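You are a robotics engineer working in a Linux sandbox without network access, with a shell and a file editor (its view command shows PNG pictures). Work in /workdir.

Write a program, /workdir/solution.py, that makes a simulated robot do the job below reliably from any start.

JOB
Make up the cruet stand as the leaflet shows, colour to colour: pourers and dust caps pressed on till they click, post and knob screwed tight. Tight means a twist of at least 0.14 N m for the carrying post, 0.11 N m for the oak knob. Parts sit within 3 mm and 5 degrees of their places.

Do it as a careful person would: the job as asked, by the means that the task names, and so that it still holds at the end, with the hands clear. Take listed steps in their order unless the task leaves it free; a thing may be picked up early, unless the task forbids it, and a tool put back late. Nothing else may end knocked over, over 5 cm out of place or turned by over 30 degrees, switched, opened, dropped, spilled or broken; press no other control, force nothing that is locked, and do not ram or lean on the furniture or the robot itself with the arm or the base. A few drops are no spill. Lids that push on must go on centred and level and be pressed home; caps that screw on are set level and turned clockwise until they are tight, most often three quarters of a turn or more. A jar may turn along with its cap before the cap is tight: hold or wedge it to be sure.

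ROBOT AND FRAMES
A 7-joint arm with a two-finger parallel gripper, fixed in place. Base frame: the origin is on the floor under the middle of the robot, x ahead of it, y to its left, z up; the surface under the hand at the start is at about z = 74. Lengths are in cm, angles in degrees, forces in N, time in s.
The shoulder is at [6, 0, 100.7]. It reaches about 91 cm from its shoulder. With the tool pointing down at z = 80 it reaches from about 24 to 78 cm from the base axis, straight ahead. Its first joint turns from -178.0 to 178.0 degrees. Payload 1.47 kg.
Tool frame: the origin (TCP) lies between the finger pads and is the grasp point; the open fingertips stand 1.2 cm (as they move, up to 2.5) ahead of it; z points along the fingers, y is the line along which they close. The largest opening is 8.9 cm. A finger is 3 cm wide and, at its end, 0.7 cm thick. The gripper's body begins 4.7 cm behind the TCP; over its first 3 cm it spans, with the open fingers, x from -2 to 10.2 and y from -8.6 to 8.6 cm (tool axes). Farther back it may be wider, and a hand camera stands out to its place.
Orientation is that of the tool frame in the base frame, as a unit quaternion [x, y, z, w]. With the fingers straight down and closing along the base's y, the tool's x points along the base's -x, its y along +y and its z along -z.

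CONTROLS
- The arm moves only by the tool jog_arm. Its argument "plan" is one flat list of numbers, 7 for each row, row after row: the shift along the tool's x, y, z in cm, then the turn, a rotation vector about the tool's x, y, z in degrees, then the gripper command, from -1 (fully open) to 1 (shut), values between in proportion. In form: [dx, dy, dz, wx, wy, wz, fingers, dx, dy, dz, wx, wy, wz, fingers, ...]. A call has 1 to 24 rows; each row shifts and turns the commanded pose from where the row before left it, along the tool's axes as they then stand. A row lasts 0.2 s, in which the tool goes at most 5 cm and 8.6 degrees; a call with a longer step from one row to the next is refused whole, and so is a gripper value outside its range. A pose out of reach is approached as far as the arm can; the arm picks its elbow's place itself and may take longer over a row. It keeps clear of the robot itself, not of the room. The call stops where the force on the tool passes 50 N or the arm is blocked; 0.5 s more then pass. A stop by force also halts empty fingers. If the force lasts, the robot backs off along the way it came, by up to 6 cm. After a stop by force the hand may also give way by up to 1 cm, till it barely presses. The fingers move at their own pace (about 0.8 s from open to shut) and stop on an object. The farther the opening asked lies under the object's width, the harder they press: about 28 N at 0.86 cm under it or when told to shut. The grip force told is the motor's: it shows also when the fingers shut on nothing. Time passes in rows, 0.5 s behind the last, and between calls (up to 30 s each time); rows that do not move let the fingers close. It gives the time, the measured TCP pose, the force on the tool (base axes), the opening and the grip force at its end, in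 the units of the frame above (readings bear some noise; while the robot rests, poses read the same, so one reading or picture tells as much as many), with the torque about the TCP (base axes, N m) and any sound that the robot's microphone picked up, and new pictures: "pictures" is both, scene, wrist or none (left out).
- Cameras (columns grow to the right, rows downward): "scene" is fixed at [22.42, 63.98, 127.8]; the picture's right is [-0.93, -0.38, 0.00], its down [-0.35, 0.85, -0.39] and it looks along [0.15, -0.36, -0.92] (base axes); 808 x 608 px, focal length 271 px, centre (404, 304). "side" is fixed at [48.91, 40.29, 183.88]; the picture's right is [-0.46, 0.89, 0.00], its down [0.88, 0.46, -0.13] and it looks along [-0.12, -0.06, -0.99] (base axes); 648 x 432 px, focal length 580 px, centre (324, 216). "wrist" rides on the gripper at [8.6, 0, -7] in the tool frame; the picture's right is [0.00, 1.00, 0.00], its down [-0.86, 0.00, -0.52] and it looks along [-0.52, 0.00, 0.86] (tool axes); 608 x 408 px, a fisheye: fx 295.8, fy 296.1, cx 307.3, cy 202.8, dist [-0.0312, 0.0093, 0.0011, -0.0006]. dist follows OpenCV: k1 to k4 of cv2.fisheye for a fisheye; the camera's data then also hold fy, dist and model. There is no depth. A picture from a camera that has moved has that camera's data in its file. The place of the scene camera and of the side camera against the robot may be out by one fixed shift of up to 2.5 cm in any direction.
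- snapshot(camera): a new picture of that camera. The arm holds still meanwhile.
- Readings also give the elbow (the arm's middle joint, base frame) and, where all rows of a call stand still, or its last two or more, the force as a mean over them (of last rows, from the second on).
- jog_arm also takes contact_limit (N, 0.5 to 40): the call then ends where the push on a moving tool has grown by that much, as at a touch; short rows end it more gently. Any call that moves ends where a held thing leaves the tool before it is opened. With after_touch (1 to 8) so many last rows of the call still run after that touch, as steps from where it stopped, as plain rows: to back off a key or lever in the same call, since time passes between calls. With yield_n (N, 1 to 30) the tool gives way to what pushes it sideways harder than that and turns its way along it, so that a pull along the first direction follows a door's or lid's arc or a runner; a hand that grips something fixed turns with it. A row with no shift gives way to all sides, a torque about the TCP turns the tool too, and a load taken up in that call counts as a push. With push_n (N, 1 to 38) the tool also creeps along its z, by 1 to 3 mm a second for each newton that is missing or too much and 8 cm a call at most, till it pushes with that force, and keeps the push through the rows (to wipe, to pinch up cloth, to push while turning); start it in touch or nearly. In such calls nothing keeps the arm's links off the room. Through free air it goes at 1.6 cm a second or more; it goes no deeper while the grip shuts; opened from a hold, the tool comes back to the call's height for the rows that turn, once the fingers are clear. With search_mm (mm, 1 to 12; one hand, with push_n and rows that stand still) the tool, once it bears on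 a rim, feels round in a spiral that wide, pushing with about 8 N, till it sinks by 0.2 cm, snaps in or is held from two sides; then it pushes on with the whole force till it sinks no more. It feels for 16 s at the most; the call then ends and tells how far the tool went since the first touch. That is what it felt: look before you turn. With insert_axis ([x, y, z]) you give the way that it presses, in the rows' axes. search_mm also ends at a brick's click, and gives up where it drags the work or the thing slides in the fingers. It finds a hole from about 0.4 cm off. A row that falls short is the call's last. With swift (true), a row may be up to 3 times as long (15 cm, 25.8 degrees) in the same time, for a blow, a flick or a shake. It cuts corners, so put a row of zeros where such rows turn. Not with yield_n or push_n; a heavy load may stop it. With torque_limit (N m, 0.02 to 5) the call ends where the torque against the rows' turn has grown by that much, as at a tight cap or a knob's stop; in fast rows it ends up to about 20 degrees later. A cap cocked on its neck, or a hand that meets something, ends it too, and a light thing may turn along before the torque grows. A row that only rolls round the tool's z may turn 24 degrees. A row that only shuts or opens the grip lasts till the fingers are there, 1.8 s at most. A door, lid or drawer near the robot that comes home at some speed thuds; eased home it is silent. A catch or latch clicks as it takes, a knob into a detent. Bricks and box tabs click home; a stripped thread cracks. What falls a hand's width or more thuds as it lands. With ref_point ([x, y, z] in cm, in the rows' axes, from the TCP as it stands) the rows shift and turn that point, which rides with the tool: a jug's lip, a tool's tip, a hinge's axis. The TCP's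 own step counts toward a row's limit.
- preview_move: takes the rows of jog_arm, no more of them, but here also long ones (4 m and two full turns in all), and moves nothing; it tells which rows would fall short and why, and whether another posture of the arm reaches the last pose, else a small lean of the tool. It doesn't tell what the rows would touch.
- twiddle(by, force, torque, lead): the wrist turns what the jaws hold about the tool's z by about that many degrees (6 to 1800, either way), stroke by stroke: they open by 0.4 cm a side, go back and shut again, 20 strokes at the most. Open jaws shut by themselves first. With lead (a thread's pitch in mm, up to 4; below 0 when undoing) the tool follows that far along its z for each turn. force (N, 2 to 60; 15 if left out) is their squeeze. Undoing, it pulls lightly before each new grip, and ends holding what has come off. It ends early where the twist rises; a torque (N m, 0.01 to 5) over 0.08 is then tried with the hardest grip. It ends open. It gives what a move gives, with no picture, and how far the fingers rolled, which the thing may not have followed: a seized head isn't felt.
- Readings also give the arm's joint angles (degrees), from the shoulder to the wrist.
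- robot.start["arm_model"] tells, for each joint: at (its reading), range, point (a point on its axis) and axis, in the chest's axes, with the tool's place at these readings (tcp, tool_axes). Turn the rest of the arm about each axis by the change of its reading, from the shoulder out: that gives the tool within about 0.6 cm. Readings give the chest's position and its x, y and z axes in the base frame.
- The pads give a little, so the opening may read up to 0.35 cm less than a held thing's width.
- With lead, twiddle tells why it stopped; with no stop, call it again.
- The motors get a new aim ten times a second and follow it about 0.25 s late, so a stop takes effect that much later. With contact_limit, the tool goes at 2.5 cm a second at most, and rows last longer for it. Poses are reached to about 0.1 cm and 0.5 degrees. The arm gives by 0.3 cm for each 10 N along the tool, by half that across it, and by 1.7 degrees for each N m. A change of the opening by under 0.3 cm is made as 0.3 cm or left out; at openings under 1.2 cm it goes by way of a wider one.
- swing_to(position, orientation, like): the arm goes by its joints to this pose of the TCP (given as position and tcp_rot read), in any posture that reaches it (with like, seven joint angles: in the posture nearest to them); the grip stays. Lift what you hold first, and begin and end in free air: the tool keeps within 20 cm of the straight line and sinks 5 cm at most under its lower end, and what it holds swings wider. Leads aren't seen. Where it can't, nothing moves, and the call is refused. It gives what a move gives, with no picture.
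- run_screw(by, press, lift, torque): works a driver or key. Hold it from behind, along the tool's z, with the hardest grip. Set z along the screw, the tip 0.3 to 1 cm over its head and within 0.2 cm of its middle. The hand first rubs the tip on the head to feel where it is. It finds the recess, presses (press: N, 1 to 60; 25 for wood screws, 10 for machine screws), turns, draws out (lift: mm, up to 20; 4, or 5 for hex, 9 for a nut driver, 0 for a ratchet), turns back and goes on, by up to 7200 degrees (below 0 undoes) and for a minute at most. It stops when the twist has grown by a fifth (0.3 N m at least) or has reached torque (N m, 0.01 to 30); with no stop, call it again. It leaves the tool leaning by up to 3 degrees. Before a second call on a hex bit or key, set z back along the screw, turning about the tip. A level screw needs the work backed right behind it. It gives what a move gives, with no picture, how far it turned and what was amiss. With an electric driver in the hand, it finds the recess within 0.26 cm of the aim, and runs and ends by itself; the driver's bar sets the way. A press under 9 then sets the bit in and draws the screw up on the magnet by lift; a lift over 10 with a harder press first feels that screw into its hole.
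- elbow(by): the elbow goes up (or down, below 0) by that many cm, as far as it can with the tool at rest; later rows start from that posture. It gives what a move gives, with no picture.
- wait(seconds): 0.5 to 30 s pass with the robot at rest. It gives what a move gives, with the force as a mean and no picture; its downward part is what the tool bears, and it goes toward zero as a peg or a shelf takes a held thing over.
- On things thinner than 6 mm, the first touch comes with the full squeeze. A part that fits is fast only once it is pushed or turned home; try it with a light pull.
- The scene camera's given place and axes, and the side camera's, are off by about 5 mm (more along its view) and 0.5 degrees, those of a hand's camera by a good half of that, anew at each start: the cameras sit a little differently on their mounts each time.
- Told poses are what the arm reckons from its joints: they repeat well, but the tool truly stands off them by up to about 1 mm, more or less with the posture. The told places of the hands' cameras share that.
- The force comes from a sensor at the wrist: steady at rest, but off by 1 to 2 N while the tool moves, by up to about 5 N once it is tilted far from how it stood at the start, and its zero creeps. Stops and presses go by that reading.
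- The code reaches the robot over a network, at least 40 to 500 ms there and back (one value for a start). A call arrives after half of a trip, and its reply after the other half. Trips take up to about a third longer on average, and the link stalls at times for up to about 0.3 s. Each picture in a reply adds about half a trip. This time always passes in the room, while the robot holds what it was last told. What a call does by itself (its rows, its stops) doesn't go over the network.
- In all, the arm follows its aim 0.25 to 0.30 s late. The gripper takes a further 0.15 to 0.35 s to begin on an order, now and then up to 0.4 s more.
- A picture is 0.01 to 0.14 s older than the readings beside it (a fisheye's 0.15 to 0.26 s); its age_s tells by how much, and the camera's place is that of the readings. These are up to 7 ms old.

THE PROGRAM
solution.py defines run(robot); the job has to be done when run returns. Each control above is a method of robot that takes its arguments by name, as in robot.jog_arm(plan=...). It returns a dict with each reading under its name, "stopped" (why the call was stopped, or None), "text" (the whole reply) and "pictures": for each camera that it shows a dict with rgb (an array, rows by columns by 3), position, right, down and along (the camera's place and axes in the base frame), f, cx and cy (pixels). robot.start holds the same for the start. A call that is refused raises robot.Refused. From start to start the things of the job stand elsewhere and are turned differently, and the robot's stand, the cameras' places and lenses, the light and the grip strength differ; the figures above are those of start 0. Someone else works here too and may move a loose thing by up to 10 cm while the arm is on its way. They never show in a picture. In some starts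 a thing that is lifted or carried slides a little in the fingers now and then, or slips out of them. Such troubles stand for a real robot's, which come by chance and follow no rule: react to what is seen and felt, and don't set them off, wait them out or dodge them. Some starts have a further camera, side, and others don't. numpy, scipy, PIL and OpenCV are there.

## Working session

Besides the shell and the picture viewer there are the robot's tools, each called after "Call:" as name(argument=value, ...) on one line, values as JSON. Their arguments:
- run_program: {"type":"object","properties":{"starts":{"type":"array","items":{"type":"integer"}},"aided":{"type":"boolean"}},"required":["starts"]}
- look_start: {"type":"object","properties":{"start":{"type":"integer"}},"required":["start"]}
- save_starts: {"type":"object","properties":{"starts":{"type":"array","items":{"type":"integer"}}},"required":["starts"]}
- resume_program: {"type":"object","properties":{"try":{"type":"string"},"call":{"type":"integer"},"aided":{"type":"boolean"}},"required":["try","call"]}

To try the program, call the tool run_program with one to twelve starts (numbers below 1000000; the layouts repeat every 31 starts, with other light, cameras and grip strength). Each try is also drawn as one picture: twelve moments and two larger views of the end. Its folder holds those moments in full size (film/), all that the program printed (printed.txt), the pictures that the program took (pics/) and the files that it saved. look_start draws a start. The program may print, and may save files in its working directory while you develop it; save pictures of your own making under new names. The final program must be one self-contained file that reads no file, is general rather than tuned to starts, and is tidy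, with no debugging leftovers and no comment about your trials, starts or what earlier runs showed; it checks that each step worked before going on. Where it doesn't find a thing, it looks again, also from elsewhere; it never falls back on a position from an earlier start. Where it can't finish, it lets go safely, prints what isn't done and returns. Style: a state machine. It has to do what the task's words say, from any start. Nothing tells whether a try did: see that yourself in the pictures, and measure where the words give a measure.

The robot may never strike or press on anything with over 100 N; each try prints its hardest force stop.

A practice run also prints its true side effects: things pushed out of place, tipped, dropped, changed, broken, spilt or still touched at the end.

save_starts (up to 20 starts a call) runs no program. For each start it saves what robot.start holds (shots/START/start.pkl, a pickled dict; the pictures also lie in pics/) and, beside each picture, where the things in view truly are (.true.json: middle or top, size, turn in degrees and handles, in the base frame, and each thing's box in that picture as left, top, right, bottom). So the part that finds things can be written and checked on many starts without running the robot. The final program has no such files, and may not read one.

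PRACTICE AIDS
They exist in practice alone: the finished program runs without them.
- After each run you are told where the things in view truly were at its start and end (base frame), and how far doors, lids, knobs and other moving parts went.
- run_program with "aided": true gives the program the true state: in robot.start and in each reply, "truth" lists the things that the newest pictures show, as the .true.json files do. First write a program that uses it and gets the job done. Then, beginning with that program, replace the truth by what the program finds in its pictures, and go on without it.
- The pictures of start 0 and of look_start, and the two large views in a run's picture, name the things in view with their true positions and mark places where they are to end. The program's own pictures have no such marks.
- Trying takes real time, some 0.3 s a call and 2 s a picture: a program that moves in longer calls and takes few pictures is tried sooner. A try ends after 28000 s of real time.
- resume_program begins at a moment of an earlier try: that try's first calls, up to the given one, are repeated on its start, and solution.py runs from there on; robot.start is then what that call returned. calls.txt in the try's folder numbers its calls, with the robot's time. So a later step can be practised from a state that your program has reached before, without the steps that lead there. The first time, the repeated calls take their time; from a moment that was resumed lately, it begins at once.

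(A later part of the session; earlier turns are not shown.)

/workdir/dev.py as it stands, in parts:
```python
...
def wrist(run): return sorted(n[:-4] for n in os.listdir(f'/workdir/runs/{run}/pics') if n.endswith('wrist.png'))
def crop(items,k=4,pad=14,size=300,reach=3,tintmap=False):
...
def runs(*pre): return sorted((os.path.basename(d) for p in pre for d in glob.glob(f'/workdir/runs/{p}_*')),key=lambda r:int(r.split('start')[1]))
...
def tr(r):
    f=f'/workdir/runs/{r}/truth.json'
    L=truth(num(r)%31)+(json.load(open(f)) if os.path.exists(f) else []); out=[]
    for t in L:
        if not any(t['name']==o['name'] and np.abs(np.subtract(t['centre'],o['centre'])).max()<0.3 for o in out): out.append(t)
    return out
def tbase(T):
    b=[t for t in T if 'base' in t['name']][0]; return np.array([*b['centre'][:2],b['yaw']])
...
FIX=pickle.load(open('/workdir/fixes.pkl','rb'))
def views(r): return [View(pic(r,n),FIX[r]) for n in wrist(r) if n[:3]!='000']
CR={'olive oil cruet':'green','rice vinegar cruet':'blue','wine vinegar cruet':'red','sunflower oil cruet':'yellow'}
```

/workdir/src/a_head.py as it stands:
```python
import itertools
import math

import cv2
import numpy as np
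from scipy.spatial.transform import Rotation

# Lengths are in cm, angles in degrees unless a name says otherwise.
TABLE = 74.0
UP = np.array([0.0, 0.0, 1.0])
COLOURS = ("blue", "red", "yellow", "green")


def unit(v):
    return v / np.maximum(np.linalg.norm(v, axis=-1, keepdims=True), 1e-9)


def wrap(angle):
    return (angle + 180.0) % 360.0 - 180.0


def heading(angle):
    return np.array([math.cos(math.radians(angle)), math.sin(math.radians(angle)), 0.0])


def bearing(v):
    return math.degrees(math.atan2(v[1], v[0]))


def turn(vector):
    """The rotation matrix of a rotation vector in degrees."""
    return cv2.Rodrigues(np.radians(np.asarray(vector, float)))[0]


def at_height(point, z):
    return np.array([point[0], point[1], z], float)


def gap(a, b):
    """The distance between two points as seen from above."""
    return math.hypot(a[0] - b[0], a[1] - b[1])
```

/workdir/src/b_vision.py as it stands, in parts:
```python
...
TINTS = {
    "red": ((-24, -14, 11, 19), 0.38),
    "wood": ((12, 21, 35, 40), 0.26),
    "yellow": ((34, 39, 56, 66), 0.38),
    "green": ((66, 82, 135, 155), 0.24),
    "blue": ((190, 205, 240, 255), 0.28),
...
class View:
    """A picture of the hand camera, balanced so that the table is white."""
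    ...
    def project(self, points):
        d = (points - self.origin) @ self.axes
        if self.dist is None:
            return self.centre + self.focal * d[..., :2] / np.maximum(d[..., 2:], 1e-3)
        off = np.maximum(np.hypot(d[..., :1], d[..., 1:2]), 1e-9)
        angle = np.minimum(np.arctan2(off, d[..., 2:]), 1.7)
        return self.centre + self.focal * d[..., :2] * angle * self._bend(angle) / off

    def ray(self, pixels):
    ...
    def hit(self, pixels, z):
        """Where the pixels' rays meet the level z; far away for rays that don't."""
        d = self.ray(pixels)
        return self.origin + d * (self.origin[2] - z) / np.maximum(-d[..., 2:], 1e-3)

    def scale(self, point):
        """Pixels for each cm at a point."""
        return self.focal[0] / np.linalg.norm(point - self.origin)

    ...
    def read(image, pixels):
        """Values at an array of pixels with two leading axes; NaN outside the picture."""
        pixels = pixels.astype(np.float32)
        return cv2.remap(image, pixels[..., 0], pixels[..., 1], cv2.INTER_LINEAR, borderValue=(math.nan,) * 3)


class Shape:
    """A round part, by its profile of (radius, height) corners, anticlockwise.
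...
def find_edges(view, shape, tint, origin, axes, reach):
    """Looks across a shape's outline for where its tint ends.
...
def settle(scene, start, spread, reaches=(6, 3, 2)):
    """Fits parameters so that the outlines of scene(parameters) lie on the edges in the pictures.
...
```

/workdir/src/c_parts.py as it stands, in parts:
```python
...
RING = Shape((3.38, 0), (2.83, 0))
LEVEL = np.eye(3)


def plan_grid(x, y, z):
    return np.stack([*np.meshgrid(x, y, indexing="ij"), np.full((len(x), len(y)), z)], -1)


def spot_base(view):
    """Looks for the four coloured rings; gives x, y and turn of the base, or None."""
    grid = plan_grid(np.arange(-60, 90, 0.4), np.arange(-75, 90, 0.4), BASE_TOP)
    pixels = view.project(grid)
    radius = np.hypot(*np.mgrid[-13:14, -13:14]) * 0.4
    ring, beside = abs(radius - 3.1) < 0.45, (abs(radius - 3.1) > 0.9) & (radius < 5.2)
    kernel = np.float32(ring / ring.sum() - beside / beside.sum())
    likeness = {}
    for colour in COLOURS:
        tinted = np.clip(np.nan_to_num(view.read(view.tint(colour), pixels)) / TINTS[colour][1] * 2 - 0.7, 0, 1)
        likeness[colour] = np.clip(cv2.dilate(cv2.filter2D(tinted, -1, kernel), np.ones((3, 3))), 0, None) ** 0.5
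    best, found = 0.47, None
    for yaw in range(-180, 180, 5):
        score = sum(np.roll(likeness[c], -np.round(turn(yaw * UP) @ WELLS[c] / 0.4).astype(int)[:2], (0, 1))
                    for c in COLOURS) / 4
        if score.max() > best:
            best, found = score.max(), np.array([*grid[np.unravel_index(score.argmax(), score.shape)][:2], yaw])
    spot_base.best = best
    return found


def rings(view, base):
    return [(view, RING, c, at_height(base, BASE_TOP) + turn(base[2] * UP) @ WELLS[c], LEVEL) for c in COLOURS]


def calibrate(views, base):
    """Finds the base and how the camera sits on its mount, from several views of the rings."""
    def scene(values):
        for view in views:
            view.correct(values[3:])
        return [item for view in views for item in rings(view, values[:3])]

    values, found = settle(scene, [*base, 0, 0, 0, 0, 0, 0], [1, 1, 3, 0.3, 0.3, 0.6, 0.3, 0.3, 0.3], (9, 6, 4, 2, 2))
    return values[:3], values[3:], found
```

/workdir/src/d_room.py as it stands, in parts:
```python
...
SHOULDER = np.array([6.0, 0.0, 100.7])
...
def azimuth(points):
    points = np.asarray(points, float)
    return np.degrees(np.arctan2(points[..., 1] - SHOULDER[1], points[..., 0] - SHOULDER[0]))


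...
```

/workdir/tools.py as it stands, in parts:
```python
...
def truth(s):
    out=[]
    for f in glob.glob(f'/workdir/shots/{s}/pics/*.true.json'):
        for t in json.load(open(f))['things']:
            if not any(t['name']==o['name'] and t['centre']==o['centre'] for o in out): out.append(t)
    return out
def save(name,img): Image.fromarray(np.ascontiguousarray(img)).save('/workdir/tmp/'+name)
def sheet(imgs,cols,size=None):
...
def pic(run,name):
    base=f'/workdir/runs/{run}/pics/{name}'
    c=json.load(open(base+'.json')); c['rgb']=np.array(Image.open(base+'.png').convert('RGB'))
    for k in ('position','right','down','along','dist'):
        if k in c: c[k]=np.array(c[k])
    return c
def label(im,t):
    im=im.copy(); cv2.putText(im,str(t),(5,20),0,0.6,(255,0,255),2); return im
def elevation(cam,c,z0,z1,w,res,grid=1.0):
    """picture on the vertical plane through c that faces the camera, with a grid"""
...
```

View /workdir/tmp/a.png

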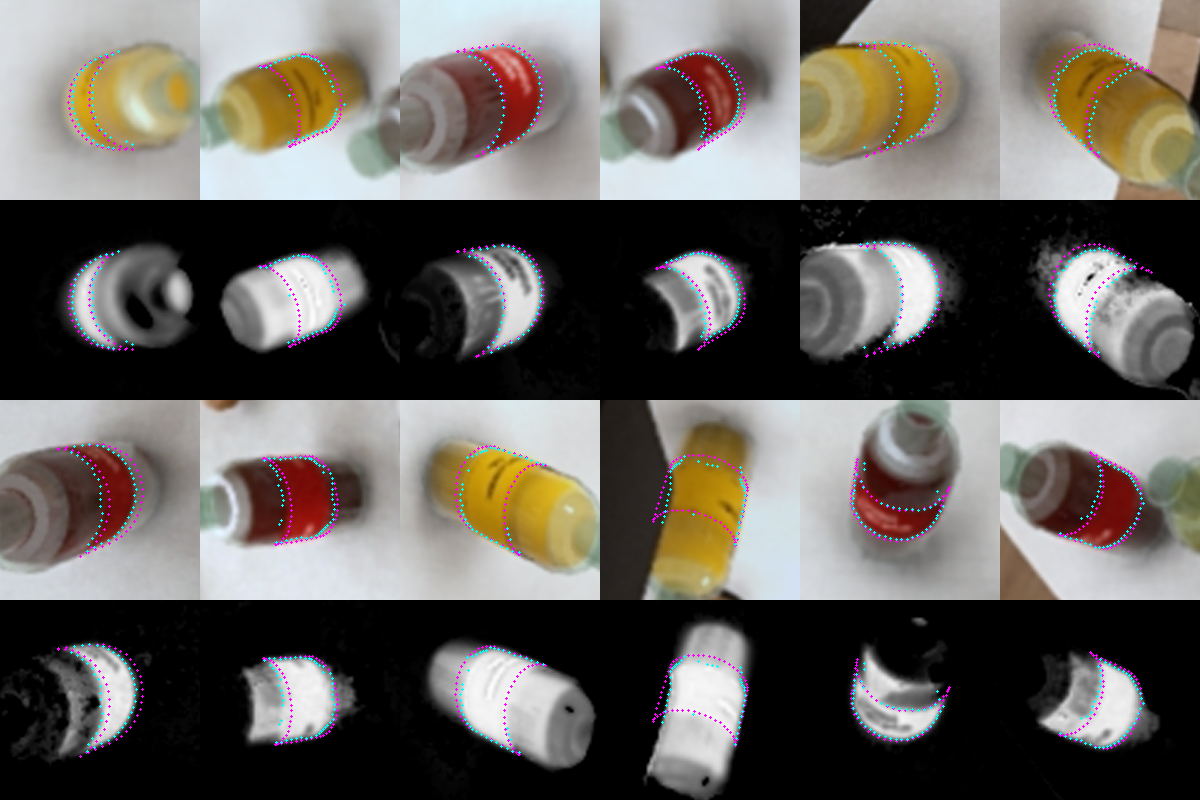

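```bash
cd /workdir && cat > dims.py <<'EOF'
from dev import *
def fitdims(prof,cases,iters=4,fixed=()):
    prof=np.array(prof,float)
    for it in range(iters):
        sh=Shape(*prof); A=[];b=[];n=0;F=[];E=[]
        for V,tint,o in cases:
            V=[v for v in V if 10<v.project(o)[0]<598 and 10<v.project(o)[1]<398]
            if not V: continue
            p,f=settle(lambda p:[(v,sh,tint,at_height(p,o[2]),LEVEL) for v in V],o[:2],[.08,.08],(4,2))
            E.append(p-o[:2]); o=at_height(p,o[2])
            for v,ff in zip(V,f):
                if ff<0.35: continue
                F.append(ff)
                pts,nr,ed,true,_=find_edges(v,sh,tint,o,LEVEL,3)
                q=v.project(pts+o); m=np.sum((ed-q)*nr,1); rz=np.c_[np.hypot(pts[:,0],pts[:,1]),pts[:,2]]
                w=1/(np.linalg.norm(rz[:,None]-prof,axis=2)+1e-4); 
                w=np.where(w>=np.sort(w,1)[:,-2:-1],w,0); w/=w.sum(1,keepdims=True)
                dr=np.sum((v.project(pts+o+0.01*unit(pts*[1,1,0]))-q)*nr,1)/0.01; dz=np.sum((v.project(pts+o+0.01*UP)-q)*nr,1)/0.01
                A.append(np.hstack([w*dr[:,None],w*dz[:,None]])[true]); b.append(m[true])
        A=np.vstack(A); b=np.concatenate(b); x=np.zeros(A.shape[1]); reg=np.ones(A.shape[1])*300; reg[list(fixed)]=1e9
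        for _ in range(6):
            w=1/(1+((b-A@x)/0.8)**2)**2; x=np.linalg.solve(A.T*w@A+np.diag(reg),A.T*w@b)
        prof+=x.reshape(2,-1).T*(prof[:,:1]>0)
    print(prof.round(2).tolist(),'found',np.percentile(F,[10,50,90]).round(2),len(F),'err',np.std(E,0).round(2))
    return prof
if __name__=='__main__':
  R=runs('008','009'); VV={r:views(r) for r in R}
  def cases(f): return [(VV[r],f(t['name']),at_height(t['centre'],74)) for r in R for t in tr(r) if f(t['name'])]
  for c in COLOURS:
    print(c); fitdims([(2.4,3.4),(2.4,7.9)],cases(lambda n:CR.get(n)==c and c))
  for c in ('red','green','yellow'):
    print(c); fitdims([(0,0),(.75,0),(.75,1.8),(0,1.8)],cases(lambda n:n==c+' dust cap' and c),fixed=[5])
    fitdims([(.8,3),(1.3,3),(1.3,4.1),(.9,4.2)],cases(lambda n:n==c+' pourer' and c))
  fitdims([(1.25,0),(2,0),(2,1.1),(1.25,1.1)],cases(lambda n:'collar' in n and 'wood'),fixed=[4,5])
EOF
python dims.py; python - <<'EOF'
from dev import *
ims=[]
for r,n,c,h in (('003_start0','020_wrist',None,0),('003_start0','021_wrist',None,0),('003_start0','035_wrist',None,0),('006_start3','318_wrist',None,0),('003_start0','014_wrist',None,0),('003_start0','010_wrist',None,0)):
    ims.append(label(pic(r,n)['rgb'][30:330,104:504],n))
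save('a.png',sheet(ims,3))
EOF
```

```text
blue
[[2.31, 4.1], [2.43, 7.75]] found [0.53 0.77 0.83] 65 err [0.07 0.09]
red
[[2.34, 3.87], [2.41, 7.99]] found [0.62 0.75 0.81] 69 err [0.06 0.08]
yellow
[[2.37, 3.97], [2.38, 7.76]] found [0.48 0.62 0.76] 68 err [0.05 0.08]
green
[[2.32, 3.98], [2.36, 7.81]] found [0.46 0.77 0.85] 65 err [0.05 0.08]
red
[[0.0, 0.0], [0.58, 0.0], [0.7, 1.66], [0.0, 1.8]] found [0.73 1.   1.  ] 62 err [0.06 0.08]
[[0.94, 3.65], [1.25, 3.36], [1.32, 4.06], [0.83, 4.26]] found [0.59 0.74 0.87] 61 err [0.07 0.09]
green
[[0.0, 0.0], [0.54, 0.0], [0.68, 1.64], [0.0, 1.8]] found [0.77 1.   1.  ] 64 err [0.06 0.09]
[[0.85, 3.31], [1.17, 3.54], [1.22, 3.93], [0.85, 4.2]] found [0.46 0.62 0.68] 50 err [0.07 0.07]
yellow
[[0.0, 0.0], [0.6, 0.0], [0.75, 1.66], [0.0, 1.8]] found [0.82 1.   1.  ] 66 err [0.08 0.08]
[[0.78, 3.05], [1.34, 3.53], [1.38, 4.04], [0.72, 4.3]] found [0.44 0.62 0.77] 51 err [0.08 0.06]
[[1.38, 0.0], [1.86, 0.0], [2.04, 0.99], [0.95, 0.91]] found [0.52 0.89 1.  ] 245 err [0.07 0.08]
```

View /workdir/tmp/a.png

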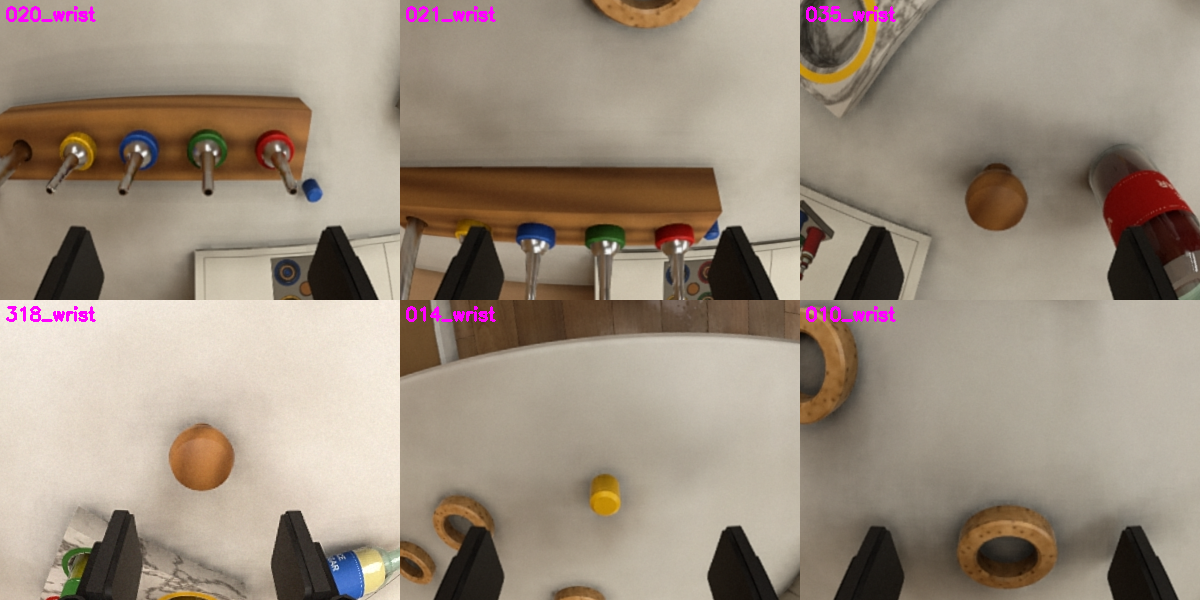

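```bash
cd /workdir && cat >> dev.py <<'EOF'
FIX.update({'003_start0':FIX['008_start0'],'007_start2':FIX['009_start2'],'007_start7':FIX['008_start7']})
EOF
python - <<'EOF'
from dev import *
ims=[]
def el(r,n,c,z0,z1,w):
    p=pic(r,n); v=View(p,FIX[r]); p['position']=v.origin; p['right'],p['down'],p['along']=v.axes.T
    ims.append(label(elevation(p,c,z0,z1,w,2*w/400,1.0),n+' %.0f'%np.degrees(np.arctan2(v.origin[2]-(z0+z1)/2,gap(v.origin,c)))))
# knob position by triangulating the ball
V=[View(pic('006_start3',n),FIX['006_start3']) for n in ('317_wrist','318_wrist','320_wrist')]
def ball(R,h,n=7): return [(R*math.cos(a),h+R*math.sin(a)) for a in np.linspace(-0.9,math.pi/2,n)]
K=Shape((0,0),(1,0),(1,1.0),*ball(1.7,2.5))
p,f=settle(lambda p:[(v,K,'wood',p[:3],np.eye(3)*p[3]) for v in V],[43.5,28.7,74,1],[.5,.5,.5,.1],(8,5,3,2)); print(p,f)
for v in V: ims.append(crop([(v,K,'wood',p[:3],np.eye(3)*p[3])],size=400))
el('003_start0','021_wrist',[60.5,27.9],75,83,4); el('003_start0','020_wrist',[60.5,27.9],75,83,4)
for r in ('009_start15',):
  for v,n in zip(views(r),wrist(r)[1:]): print(n,v.origin.round(0))
print([n for n in wrist('005_start3')],wrist('006_start3'),wrist('004_start3'))
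save('a.png',sheet(ims,3))
EOF
```

```text
[43.25914906 28.34522719 74.04286822  1.13317022] [0.62264151 0.60377358 0.58490566]
005_wrist [ 23.  46. 119.]
006_wrist [ 45.  30. 119.]
008_wrist [ -4.  48. 119.]
009_wrist [ 28.  62. 109.]
011_wrist [ 33.  43. 109.]
014_wrist [ 13.  51. 109.]
015_wrist [18. 51. 95.]
016_wrist [27. 57. 95.]
018_wrist [29. 47. 95.]
['090_wrist', '091_wrist', '093_wrist', '094_wrist', '096_wrist', '097_wrist', '098_wrist', '099_wrist', '101_wrist', '102_wrist', '104_wrist', '105_wrist', '106_wrist', '108_wrist', '109_wrist', '110_wrist', '113_wrist', '114_wrist', '116_wrist', '118_wrist', '119_wrist', '120_wrist', '121_wrist', '122_wrist', '124_wrist', '125_wrist', '127_wrist', '128_wrist', '129_wrist', '130_wrist', '132_wrist', '133_wrist', '136_wrist', '137_wrist', '139_wrist', '140_wrist', '142_wrist', '143_wrist', '144_wrist', '145_wrist', '147_wrist', '148_wrist', '150_wrist', '151_wrist', '152_wrist', '153_wrist', '154_wrist', '156_wrist', '158_wrist', '159_wrist', '161_wrist', '162_wrist', '163_wrist', '164_wrist', '165_wrist', '167_wrist', '169_wrist', '170_wrist', '172_wrist', '174_wrist', '175_wrist', '176_wrist', '178_wrist', '179_wrist', '182_wrist', '183_wrist', '185_wrist', '186_wrist', '187_wrist', '188_wrist', '198_wrist', '199_wrist', '201_wrist', '202_wrist', '204_wrist', '205_wrist', '206_wrist', '207_wrist', '216_wrist', '218_wrist', '220_wrist', '221_wrist', '223_wrist', '224_wrist', '225_wrist', '226_wrist', '236_wrist', '237_wrist', '239_wrist', '240_wrist', '242_wrist', '244_wrist', '245_wrist', '246_wrist', '256_wrist', '257_wrist', '260_wrist', '263_wrist'] ['273_wrist', '274_wrist', '276_wrist', '278_wrist', '279_wrist', '280_wrist', '291_wrist', '292_wrist', '295_wrist', '296_wrist', '298_wrist', '299_wrist', '300_wrist',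 '301_wrist', '303_wrist', '304_wrist', '306_wrist', '307_wrist', '309_wrist', '310_wrist', '311_wrist', '312_wrist', '314_wrist', '315_wrist', '317_wrist', '318_wrist', '320_wrist'] ['000_wrist', '003_wrist', '006_wrist', '008_wrist', '009_wrist', '011_wrist', '012_wrist', '014_wrist', '058_wrist', '060_wrist', '062_wrist', '063_wrist', '064_wrist', '066_wrist', '067_wrist', '068_wrist', '069_wrist']
```

View /workdir/tmp/a.png

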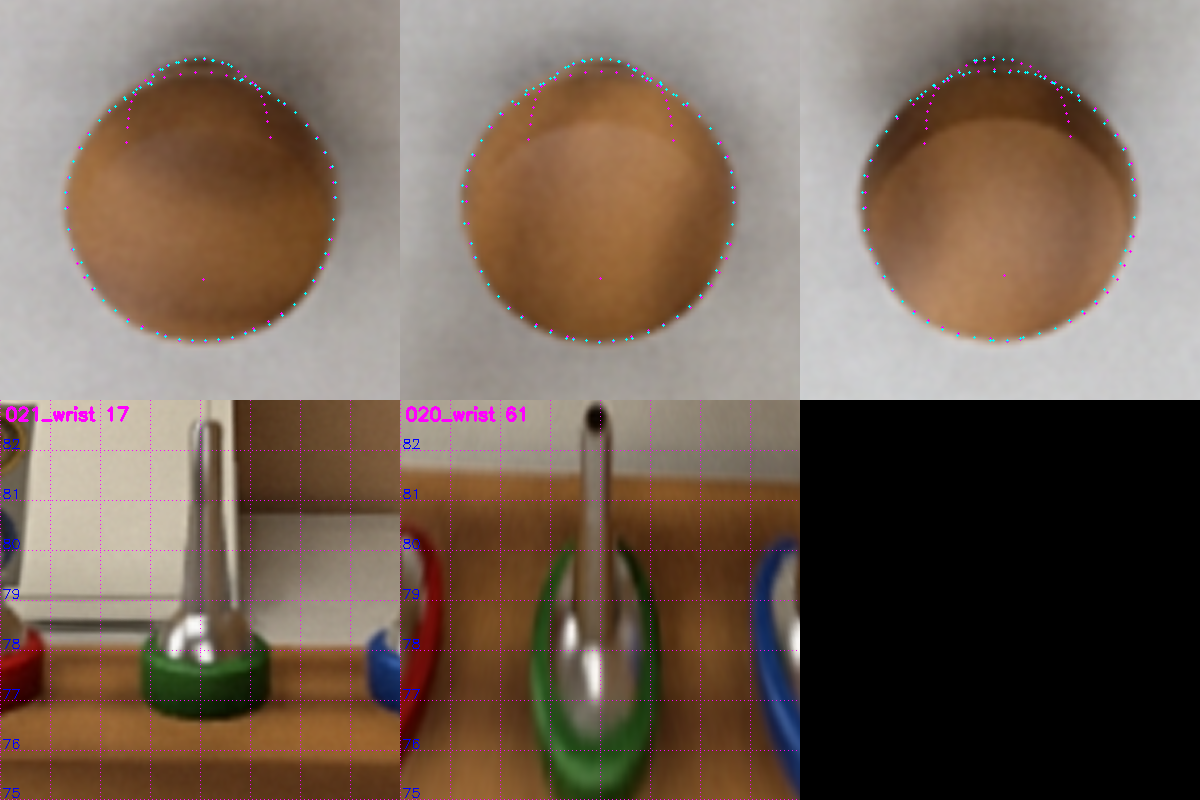

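```bash
cd /workdir && python - <<'EOF'
from dims import *
def V(r,*ns): return [View(pic(r,f'{n:03d}_wrist'),FIX[r]) for n in ns]
T=truth(3)
allv={r:list(zip(wrist(r),views(r))) for r in ('005_start3','006_start3')}
def near(r,o,lo,hi,dmax=24): 
    L=[v for n,v in allv[r] if lo<=int(n[:3])<=hi and np.linalg.norm(v.origin-o-UP)<dmax]; return L
def tcpz(v): return v.told_origin[2]-7
# which pictures show which things at rest
def cases(r,pred,lo,hi,dmax=24):
    out=[]
    for t in T:
        c=pred(t['name'])
        if c:
            o=at_height(t['centre'],74); L=near(r,o,lo,hi,dmax)
            if L: out.append((L,c,o))
    return out
print('label'); fitdims([(2.38,4),(2.38,7.8)],cases('005_start3',lambda n:CR.get(n),90,133,32))
print('collar'); fitdims([(1.25,0),(2,0),(2,1.1),(1.25,1.1)],cases('005_start3',lambda n:'collar' in n and 'wood',90,176,26),fixed=[4,5])
print('cap'); fitdims([(0,0),(.75,0),(.75,1.6),(.6,1.8),(0,1.8)],cases('006_start3',lambda n:'cap' in n and n.split()[0],273,314,26)+cases('005_start3',lambda n:'cap' in n and n.split()[0],90,263,26),fixed=[5,6])
print('band'); fitdims([(0,3.1),(1.3,3.1),(1.3,4.0),(0,4.0)],cases('005_start3',lambda n:'pourer' in n and n.split()[0],90,263,26))
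def ball(R,h,n=8): return [(R*math.cos(a),h+R*math.sin(a)) for a in np.linspace(-math.pi/2,math.pi/2,n)]
K=Shape(*ball(1,0,13))
W=V('006_start3',317,318,320)
p,f=settle(lambda p:[(v,K,'wood',p[:3],np.eye(3)*p[3]) for v in W],[43.3,28.4,76.8,1.9],[.5,.5,.5,.2],(8,5,3,2)); print(p,f)
for r,g in (('008_start0',(31,60)),('009_start25',(-22,60)),('009_start11',(59,21))):
    W=views(r); best=None
    for dx in range(-8,9,2):
      for dy in range(-8,9,2):
        p,f=settle(lambda p:[(v,K,'wood',p[:3],np.eye(3)*p[3]) for v in W[:3]],[g[0]+dx,g[1]+dy,76.8,1.9],[1,1,0,0],(8,4))
        if best is None or f.sum()>best[1]: best=(p,f.sum())
    p,f=settle(lambda p:[(v,K,'wood',p[:3],np.eye(3)*p[3]) for v in W],best[0],[.5,.5,.5,.2],(4,3,2)); print(r,p.round(2),f.round(2))
EOF
```

```text
label
[[2.41, 3.88], [2.39, 7.75]] found [0.6  0.65 0.79] 10 err [0.07 0.08]
collar
[[1.3, 0.0], [1.95, 0.0], [2.03, 0.99], [1.16, 1.01]] found [0.44 0.76 0.99] 23 err [0.04 0.01]
cap
[[0.0, 0.0], [0.69, 0.0], [0.74, 1.62], [0.49, 1.86], [0.0, 1.8]] found [0.42 0.73 1.  ] 28 err [0.09 0.03]
band
[[0.0, 3.1], [1.28, 3.2], [1.32, 4.02], [0.0, 4.0]] found [0.54 0.71 0.84] 4 err [0.02 0.04]
[43.25669741 28.34331377 76.85032212  1.91997941] [0.51923077 0.49038462 0.53846154]
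008_start0 [32.69 61.69 77.03  1.86] [0.5  0.59 0.48 0.54 0.47 0.47 0.44 0.   0.37]
009_start25 [-27.97  54.72  76.87   1.81] [0.47 0.68 0.52 0.62 0.   0.   0.26]
009_start11 [60.35 20.9  76.99  1.87] [0.5  0.3  0.47 0.   0.45 0.45 0.49 0.   0.49]
```

```bash
cd /workdir && cat > leaf.py <<'EOF'
from dev import *
import time
def ink(view):
    dark=view.rgb.min(2)
    paper=cv2.morphologyEx(dark,cv2.MORPH_CLOSE,np.ones((21,21)))
    return np.where(paper>0.6,np.clip((1-dark/np.maximum(paper,.1)-0.12)/0.3,0,1),0).astype(np.float32)
def sweep(V,base,leans=(25,),fine=None):
    I=[ink(v) for v in V]; B=[cv2.GaussianBlur(i,(0,0),1.5) for i in I]
    v=V[0]; px=np.argwhere(B[0]>0.5)[:,::-1]
    px=px[np.linalg.norm(v.hit(px,TABLE)[:,:2]-base[:2],axis=1)>13]; px=px[np.linalg.norm(v.hit(px,TABLE)[:,:2]-SHOULDER[:2],axis=1)>62]
    px=px[::len(px)//500+1]; rays=v.ray(px)
    best=(0,)
    for lean in leans:
      for ang in (azimuth(base)+np.arange(-60,61,2.5) if fine is None else fine[0]+np.arange(-3,3.1,1)):
        n=heading(ang)-UP*math.tan(math.radians(lean))
        d=np.arange(9,45,0.8)+base[:2]@n[:2] if fine is None else fine[1]+np.arange(-3,3,.25)
        t=(d[:,None]-(v.origin-TABLE*UP)@n)/np.maximum(rays@n,1e-3)
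        P=v.origin+t[...,None]*rays; ok=(P[...,2]>TABLE+2)&(t>0)
        agree=np.array([np.nan_to_num(np.minimum(w.read(b,w.project(P)),0.6)-0.3) for w,b in zip(V[1:],B[1:])])*ok
        s=agree.sum((0,2)); k=s.argmax()
        if s[k]>best[0]: best=(s[k],ang,d[k],lean,P[k],agree[:,k].sum(0))
    return best
if __name__=='__main__':
  ims=[]
  for r in runs('008','009'):
    V=views(r)[:3]; b=tbase(tr(r)); t=time.time()
    s,ang,d,lean,P,ag=sweep(V,b); t=time.time()-t
    f=sweep(V,b,range(12,36,2),(ang,d))
    left=heading(ang+90); u=P[ag>0.2]@left
    print(r,round(s),round(ang),round(d,1),'fine',round(f[0]),np.round(f[1:4],1),np.percentile(u,[0,3,50,97,100]).round(),round(t,2))
    c=at_height(b,74)+heading(ang)*5
    g=np.mgrid[45:-35:-0.25,70:-70:-0.25]; G=c+g[0][...,None]*heading(ang)+g[1][...,None]*left
    im=np.nanmax([np.nan_to_num(v.read(v.rgb,v.project(G))) for v in V[1:]],0); im=(np.nan_to_num(V[0].read(V[0].rgb,V[0].project(G)))+im)/2
    im=np.clip(im*190,0,255).astype(np.uint8)
    def pp(P): return (int((70-(P-c)@left)*4),int((45-(P-c)@heading(ang))*4))
    for p in P[ag>0.2]: cv2.circle(im,pp(heading(ang)*d+left*(p@left)),2,(255,0,255),-1)
    ims.append(label(im,r))
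  save('a.png',sheet(ims,3,(470,270)))
EOF
python leaf.py
```

```text
008_start0 70 50 74.8 fine 82 [46.7 73.6 32. ] [-22. -18.  -1.   6.   7.] 0.22
009_start2 66 89 73.4 fine 75 [85.8 72.1 32. ] [-11.  -9.   5.  12.  14.] 0.27
008_start7 66 0 70.5 fine 81 [-1.2 69.  30. ] [-16. -12.   4.  15.  57.] 0.33
009_start9 70 92 68.7 fine 86 [93.9 66.2 32. ] [-29. -23. -10.   3.   4.] 0.3
009_start11 57 1 71.0 fine 72 [-0.7 69.5 30. ] [-15. -12.   6.  17.  17.] 0.3
008_start12 76 -1 69.5 fine 86 [ 0.2 69.2 30. ] [ 3.  5. 37. 51. 53.] 0.27
009_start15 51 45 74.3 fine 52 [44.5 73.6 28. ] [ 3.  5. 24. 31. 32.] 0.27
009_start19 56 1 70.8 fine 63 [ 0.  69.5 30. ] [-9. -5. 14. 23. 67.] 0.29
009_start20 57 48 76.5 fine 63 [45.8 75.3 30. ] [-14. -10.   6.  15.  16.] 0.32
009_start25 53 91 75.1 fine 56 [89.6 74.3 30. ] [-29. -21.   1.   7.   8.] 0.29
009_start28 112 6 69.7 fine 142 [ 3.4 68.5 30. ] [-20. -18.   1.  13.  16.] 0.29
```

View /workdir/tmp/a.png

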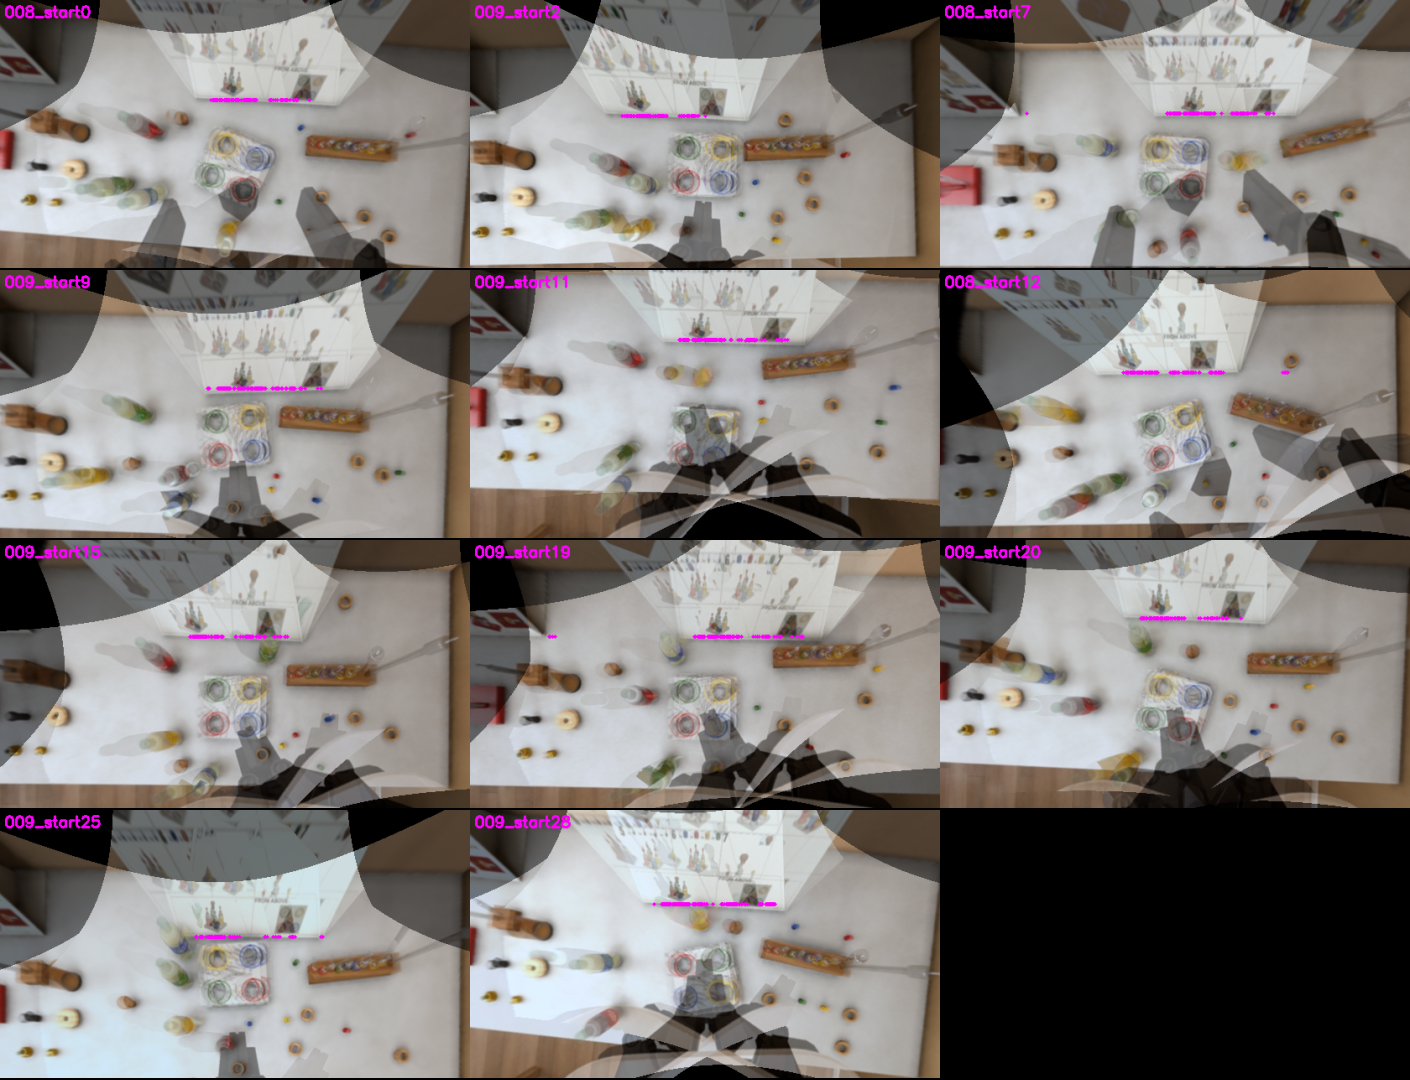

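```bash
cd /workdir && python - <<'EOF'
s=open('src/c_parts.py').read()
s=s.replace("    spot_base.best = best\n","")
s=s.replace('''LEVEL = np.eye(3)

''','''LEVEL = np.eye(3)
LEAFLET_SLOPE = math.tan(math.radians(30))


@dataclass(frozen=True)
class Kind:
    """A sort of part. Heights are of its foot, or counted up from its foot."""

    name: str
    rest: float     # where it waits
    seat: float     # where it ends on the stand
    hold: float     # the tool point when it is gripped
    width: float    # between the fingers
    body: tuple     # cylinders (radius, top) that cover it
    shape: Shape    # its coloured or wooden piece
    area: tuple     # least and most of that piece that a camera sees, in cm2


BALL = [(round(1.9 * math.sin(a), 3), 2.87 - 1.9 * math.cos(a)) for a in np.linspace(0, math.pi, 13)]
POST = Kind("post", 74.5, 76.8, 19.0, 2.25, ((1.2, 20.4),), None, None)
CRUET = Kind("cruet", TABLE, 75.2, 14.2, 2.25, ((2.45, 11.0), (1.3, 13.8)), Shape((2.4, 3.9), (2.4, 7.8)), (2, 70))
COLLAR = Kind("collar", TABLE, 86.4, 2.55, 3.92, ((2.0, 1.1),),
              Shape((1.22, 0), (2.0, 0), (2.0, 1.02), (1.2, 1.02)), (4, 16))
POURER = Kind("pourer", 75.4, 87.2, 4.3, 2.6, ((1.3, 3.3), (0.45, 7.2)),
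              Shape((0, 1.75), (1.3, 1.75), (1.3, 2.62), (0, 2.62)), (0.8, 8))
CAP = Kind("cap", TABLE, 93.0, 3.2, 1.47, ((0.75, 1.8),),
           Shape((0, 0), (0.73, 0), (0.75, 1.62), (0.52, 1.82), (0, 1.82), count=32), (1.1, 4.5))
KNOB = Kind("knob", TABLE, 95.8, 3.9, 3.8, ((1.9, 4.8),), Shape(*BALL), (7, 19))


@dataclass(eq=False)
class Part:
    kind: Kind
    colour: str = None
    foot: np.ndarray = None
    fitted: bool = False

    def __str__(self):
        return f"{self.colour} {self.kind.name}" if self.colour else self.kind.name

    def item(self, view, foot, axes=LEVEL):
        return view, self.kind.shape, self.colour or "wood", foot, axes

''')
s+='''

def locate(part, views, guess, spread=1.0):
    """Fits an upright part near guess; gives its foot and the share of its outline in each view."""
    reach = min(max(spread * views[0].scale(guess), 3), 10)
    place, found = settle(lambda p: [part.item(view, p) for view in views], guess, [spread, spread, 0],
                          (reach, 0.6 * reach, 2))
    return place, found


def spot(part, view, plausible):
    """All places where the picture seems to show this part waiting, with how well it fits."""
    kind, tint = part.kind, view.tint(part.colour or "wood")
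    count, labels, boxes, _ = cv2.connectedComponentsWithStats(np.uint8(tint > TINTS[part.colour or "wood"][1]))
    places = []
    for label in range(1, count):
        left, top, width, height, area = boxes[label]
        if not 12 <= area <= 25000:
            continue
        window = np.s_[top:top + height, left:left + width]
        weight = np.float32(labels[window] == label)
        if kind.shape.painted:
            weight = np.maximum(weight * tint[window] - 0.8 * np.percentile(tint[window][weight > 0], 95), 0)
        pixel = np.array(center_of_mass(weight))[::-1] + (left, top)
        middle = view.hit(pixel, kind.rest + kind.shape.middle)
        if kind.shape.painted:
            middle = middle + 0.8 * kind.shape.radius * unit(at_height(middle - view.origin, 0))
        if kind.area[0] < area / view.scale(middle) ** 2 < kind.area[1] and plausible(middle):
            foot, found = locate(part, [view], at_height(middle, kind.rest), 0.5 * kind.shape.radius)
            places.append((found[0], foot))
    return places


def spot_leaflet(views, base):
    """Finds the leaning plane on which the views agree about print; gives its foot's middle and its bearing."""
    inks = []
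    for view in views:
        dark = view.rgb.min(2)
        paper = cv2.morphologyEx(dark, cv2.MORPH_CLOSE, np.ones((21, 21)))
        ink = np.clip((0.88 - dark / np.maximum(paper, 0.1)) / 0.3, 0, 1) * (paper > 0.6)
        inks.append(cv2.GaussianBlur(np.float32(ink), (0, 0), 1.5))
    eye, pixels = views[0].origin, np.argwhere(inks[0] > 0.5)[:, ::-1]
    ground = views[0].hit(pixels, TABLE)[:, :2]
    pixels = pixels[(np.linalg.norm(ground - base[:2], axis=1) > 13) & (np.linalg.norm(ground, axis=1) > 64)]
    rays = views[0].ray(pixels[::len(pixels) // 500 + 1])
    planes = []
    for angle in bearing(base) + np.arange(-60, 61, 2.0):
        normal = heading(angle) - LEAFLET_SLOPE * UP
        depths = base[:2] @ normal[:2] + np.arange(8, 45, 0.7)
        points = eye + rays * ((depths[:, None] - (eye - TABLE * UP) @ normal) / np.maximum(rays @ normal, 1e-3))[..., None]
        agreement = sum(np.nan_to_num(np.minimum(view.read(ink, view.project(points)), 0.6) - 0.3)
                        for view, ink in zip(views[1:], inks[1:]))
        planes += zip(np.sum(agreement * (points[..., 2] > TABLE + 2), 1), depths, itertools.repeat(angle))
    _, depth, angle = max(planes)
    foot, left = at_height(depth * heading(angle), TABLE), heading(angle + 90)
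    sideways = base[:2] @ left[:2] + np.arange(-45, 45, 0.25)
    sheet = foot + sideways[:, None, None] * left + np.arange(2, 22, 0.25)[:, None] * (UP + LEAFLET_SLOPE * heading(angle))
    shared = np.sort([np.nan_to_num(view.read(ink, view.project(sheet))) for view, ink in zip(views, inks)], 0)[-2]
    printed = np.convolve(np.minimum(np.mean(shared > 0.3, 1), 0.12), np.ones(160), "same")
    return foot + left * np.mean(sideways[printed >= 0.96 * printed.max()]), angle
'''
open('src/c_parts.py','w').write(s)
s=open('src/a_head.py').read()
s=s.replace("import math\n","import math\nfrom dataclasses import dataclass\n").replace("from scipy.spatial","from scipy.ndimage import center_of_mass\nfrom scipy.spatial")
open('src/a_head.py','w').write(s)
EOF
python - <<'EOF'
from dev import *
import time
ims=[]
for r in runs('008','009'):
    V=views(r)[:3]; b=tbase(tr(r)); T=tr(r)
    foot,ang=spot_leaflet(V,b)
    left=heading(ang+90); c=at_height(b,74)+heading(ang)*5
    g=np.mgrid[45:-35:-0.25,70:-70:-0.25]; G=c+g[0][...,None]*heading(ang)+g[1][...,None]*left
    im=np.nanmedian([v.read(v.rgb,v.project(G)) for v in V],0)
    im=np.clip(np.nan_to_num(im)*190,0,255).astype(np.uint8)
    def pp(P): return (int((70-(P-c)@left)*4),int((45-(P-c)@heading(ang))*4))
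    cv2.line(im,pp(foot-21*left),pp(foot+21*left),(255,0,255),1); cv2.line(im,pp(foot-60*left+18*heading(ang)),pp(foot+60*left+18*heading(ang)),(0,0,255),1)
    t=time.time()
    def ok(p): return gap(p,b)>9 and gap(p,SHOULDER)<90 and not (abs((p-foot)@left)<21 and (p-foot)@heading(ang)>0)
    line=r
    for part in [Part(k,c_) for k in (CRUET,POURER,CAP) for c_ in COLOURS]+[Part(COLLAR),Part(KNOB)]:
        C=[x for v in V for x in spot(part,v,ok) if x[0]>0.3]; D=[]
        for f,p in sorted(C,key=lambda x:-x[0]):
            if any(gap(p,q)<1 for _,q,_ in D): continue
            q,ff=locate(part,V,p,0.3); D.append((np.sort(ff)[-2:].mean(),q,ff))
        D.sort(key=lambda x:-x[0]); n=4 if part.kind is COLLAR else 1
        for s,q,ff in D[:n]: cv2.circle(im,pp(q),int(part.kind.shape.radius*4+3),(0,255,255),1)
        TT=[t_['centre'] for t_ in T if (part.kind is CRUET and CR.get(t_['name'])==part.colour) or (part.kind is not CRUET and part.kind.name in t_['name'] and (part.colour or '') in t_['name'])]
        err=max([min(gap(q,x) for x in TT) for _,q,_ in D[:n]] or [99]) if TT else -1
        line+=f" {(part.colour or '')[:1]}{part.kind.name[:2]} "+(f"{D[n-1][0]*100:.0f}" if len(D)>=n else 'MISS')+(f"/{D[n][0]*100:.0f}" if len(D)>n and D[n][0]>0.4 else '')+(f"!{err:.1f}" if err>0.3 else '')
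    print(line,round(time.time()-t,1))
    ims.append(label(im,r))
save('a.png',sheet(ims,3,(470,270)))
EOF
```

```text
008_start0 bcr 50 rcr 78 ycr 66 gcr 64 bpo 41 rpo 82 ypo 74/57 gpo 48!0.4 bca 82 rca 100!0.4 yca 95/53!74.9 gca 80 co 63/51 kn 96/61 1.2
009_start2 bcr 75 rcr 81 ycr 71 gcr 61 bpo 49 rpo 79 ypo 72/51 gpo 45!0.3 bca 99 rca 100 yca 100/77 gca 96 co 87/50 kn 90/60 1.3
008_start7 bcr 60 rcr 74 ycr 59 gcr 42 bpo 39 rpo 71 ypo 64/58!0.4 gpo 42!59.2 bca 50 rca 34 yca 94/50!98.4 gca 58 co 39!57.5 kn 100/58 1.1
009_start9 bcr 41 rcr 71 ycr 65 gcr 78 bpo 58 rpo 80 ypo 73/59 gpo 50!0.5 bca 66 rca 100 yca 100/94 gca 82!0.3 co 46!54.0 kn 94/64 1.2
009_start11 bcr 32!0.3 rcr 74 ycr 68 gcr 77 bpo 43 rpo 88 ypo 56/55!91.7 gpo 43!0.4 bca 97 rca 100 yca 100/86 gca 85 co 39!67.1 kn 94/64 1.2
008_start12 bcr 77 rcr 74 ycr 59 gcr 76 bpo 63 rpo 88 ypo 77/52 gpo 56/42 bca 24 rca 100 yca 50 gca 100 co 49!0.3 kn 85/61 0.9
009_start15 bcr 58 rcr 69 ycr 72 gcr 80 bpo 40 rpo 88 ypo 69/55 gpo 43!0.5 bca 94 rca 100 yca 96/91 gca 35 co 69/44!0.3 kn 100/63 1.1
009_start19 bcr 75 rcr 79 ycr 32!14.8 gcr 74 bpo 50/45 rpo 84 ypo 68/54 gpo 46/42!49.4 bca 30 rca 50 yca 100/95 gca 96/41 co 38!54.3 kn 88/57 1.1
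009_start20 bcr 60 rcr 77 ycr 64 gcr 77 bpo 46 rpo 83 ypo 73/50 gpo 44/43!37.3 bca 97 rca 100 yca 100/89 gca 33 co 65 kn 94/63 1.2
009_start25 bcr 48!0.3 rcr 81 ycr 72 gcr 75 bpo 41 rpo 79 ypo 66/55 gpo 37!0.4 bca 84 rca 90 yca 100/77 gca 78 co 62 kn 94/59 1.3
009_start28 bcr 47 rcr 56 ycr 66 gcr MISS!99.0 bpo 51 rpo 85 ypo 75/57 gpo 46!0.5 bca 79 rca 100 yca 100/95 gca 94 co 35!23.1 kn 96/58 1.2<stdin>:9: RuntimeWarning: All-NaN slice encountered
```

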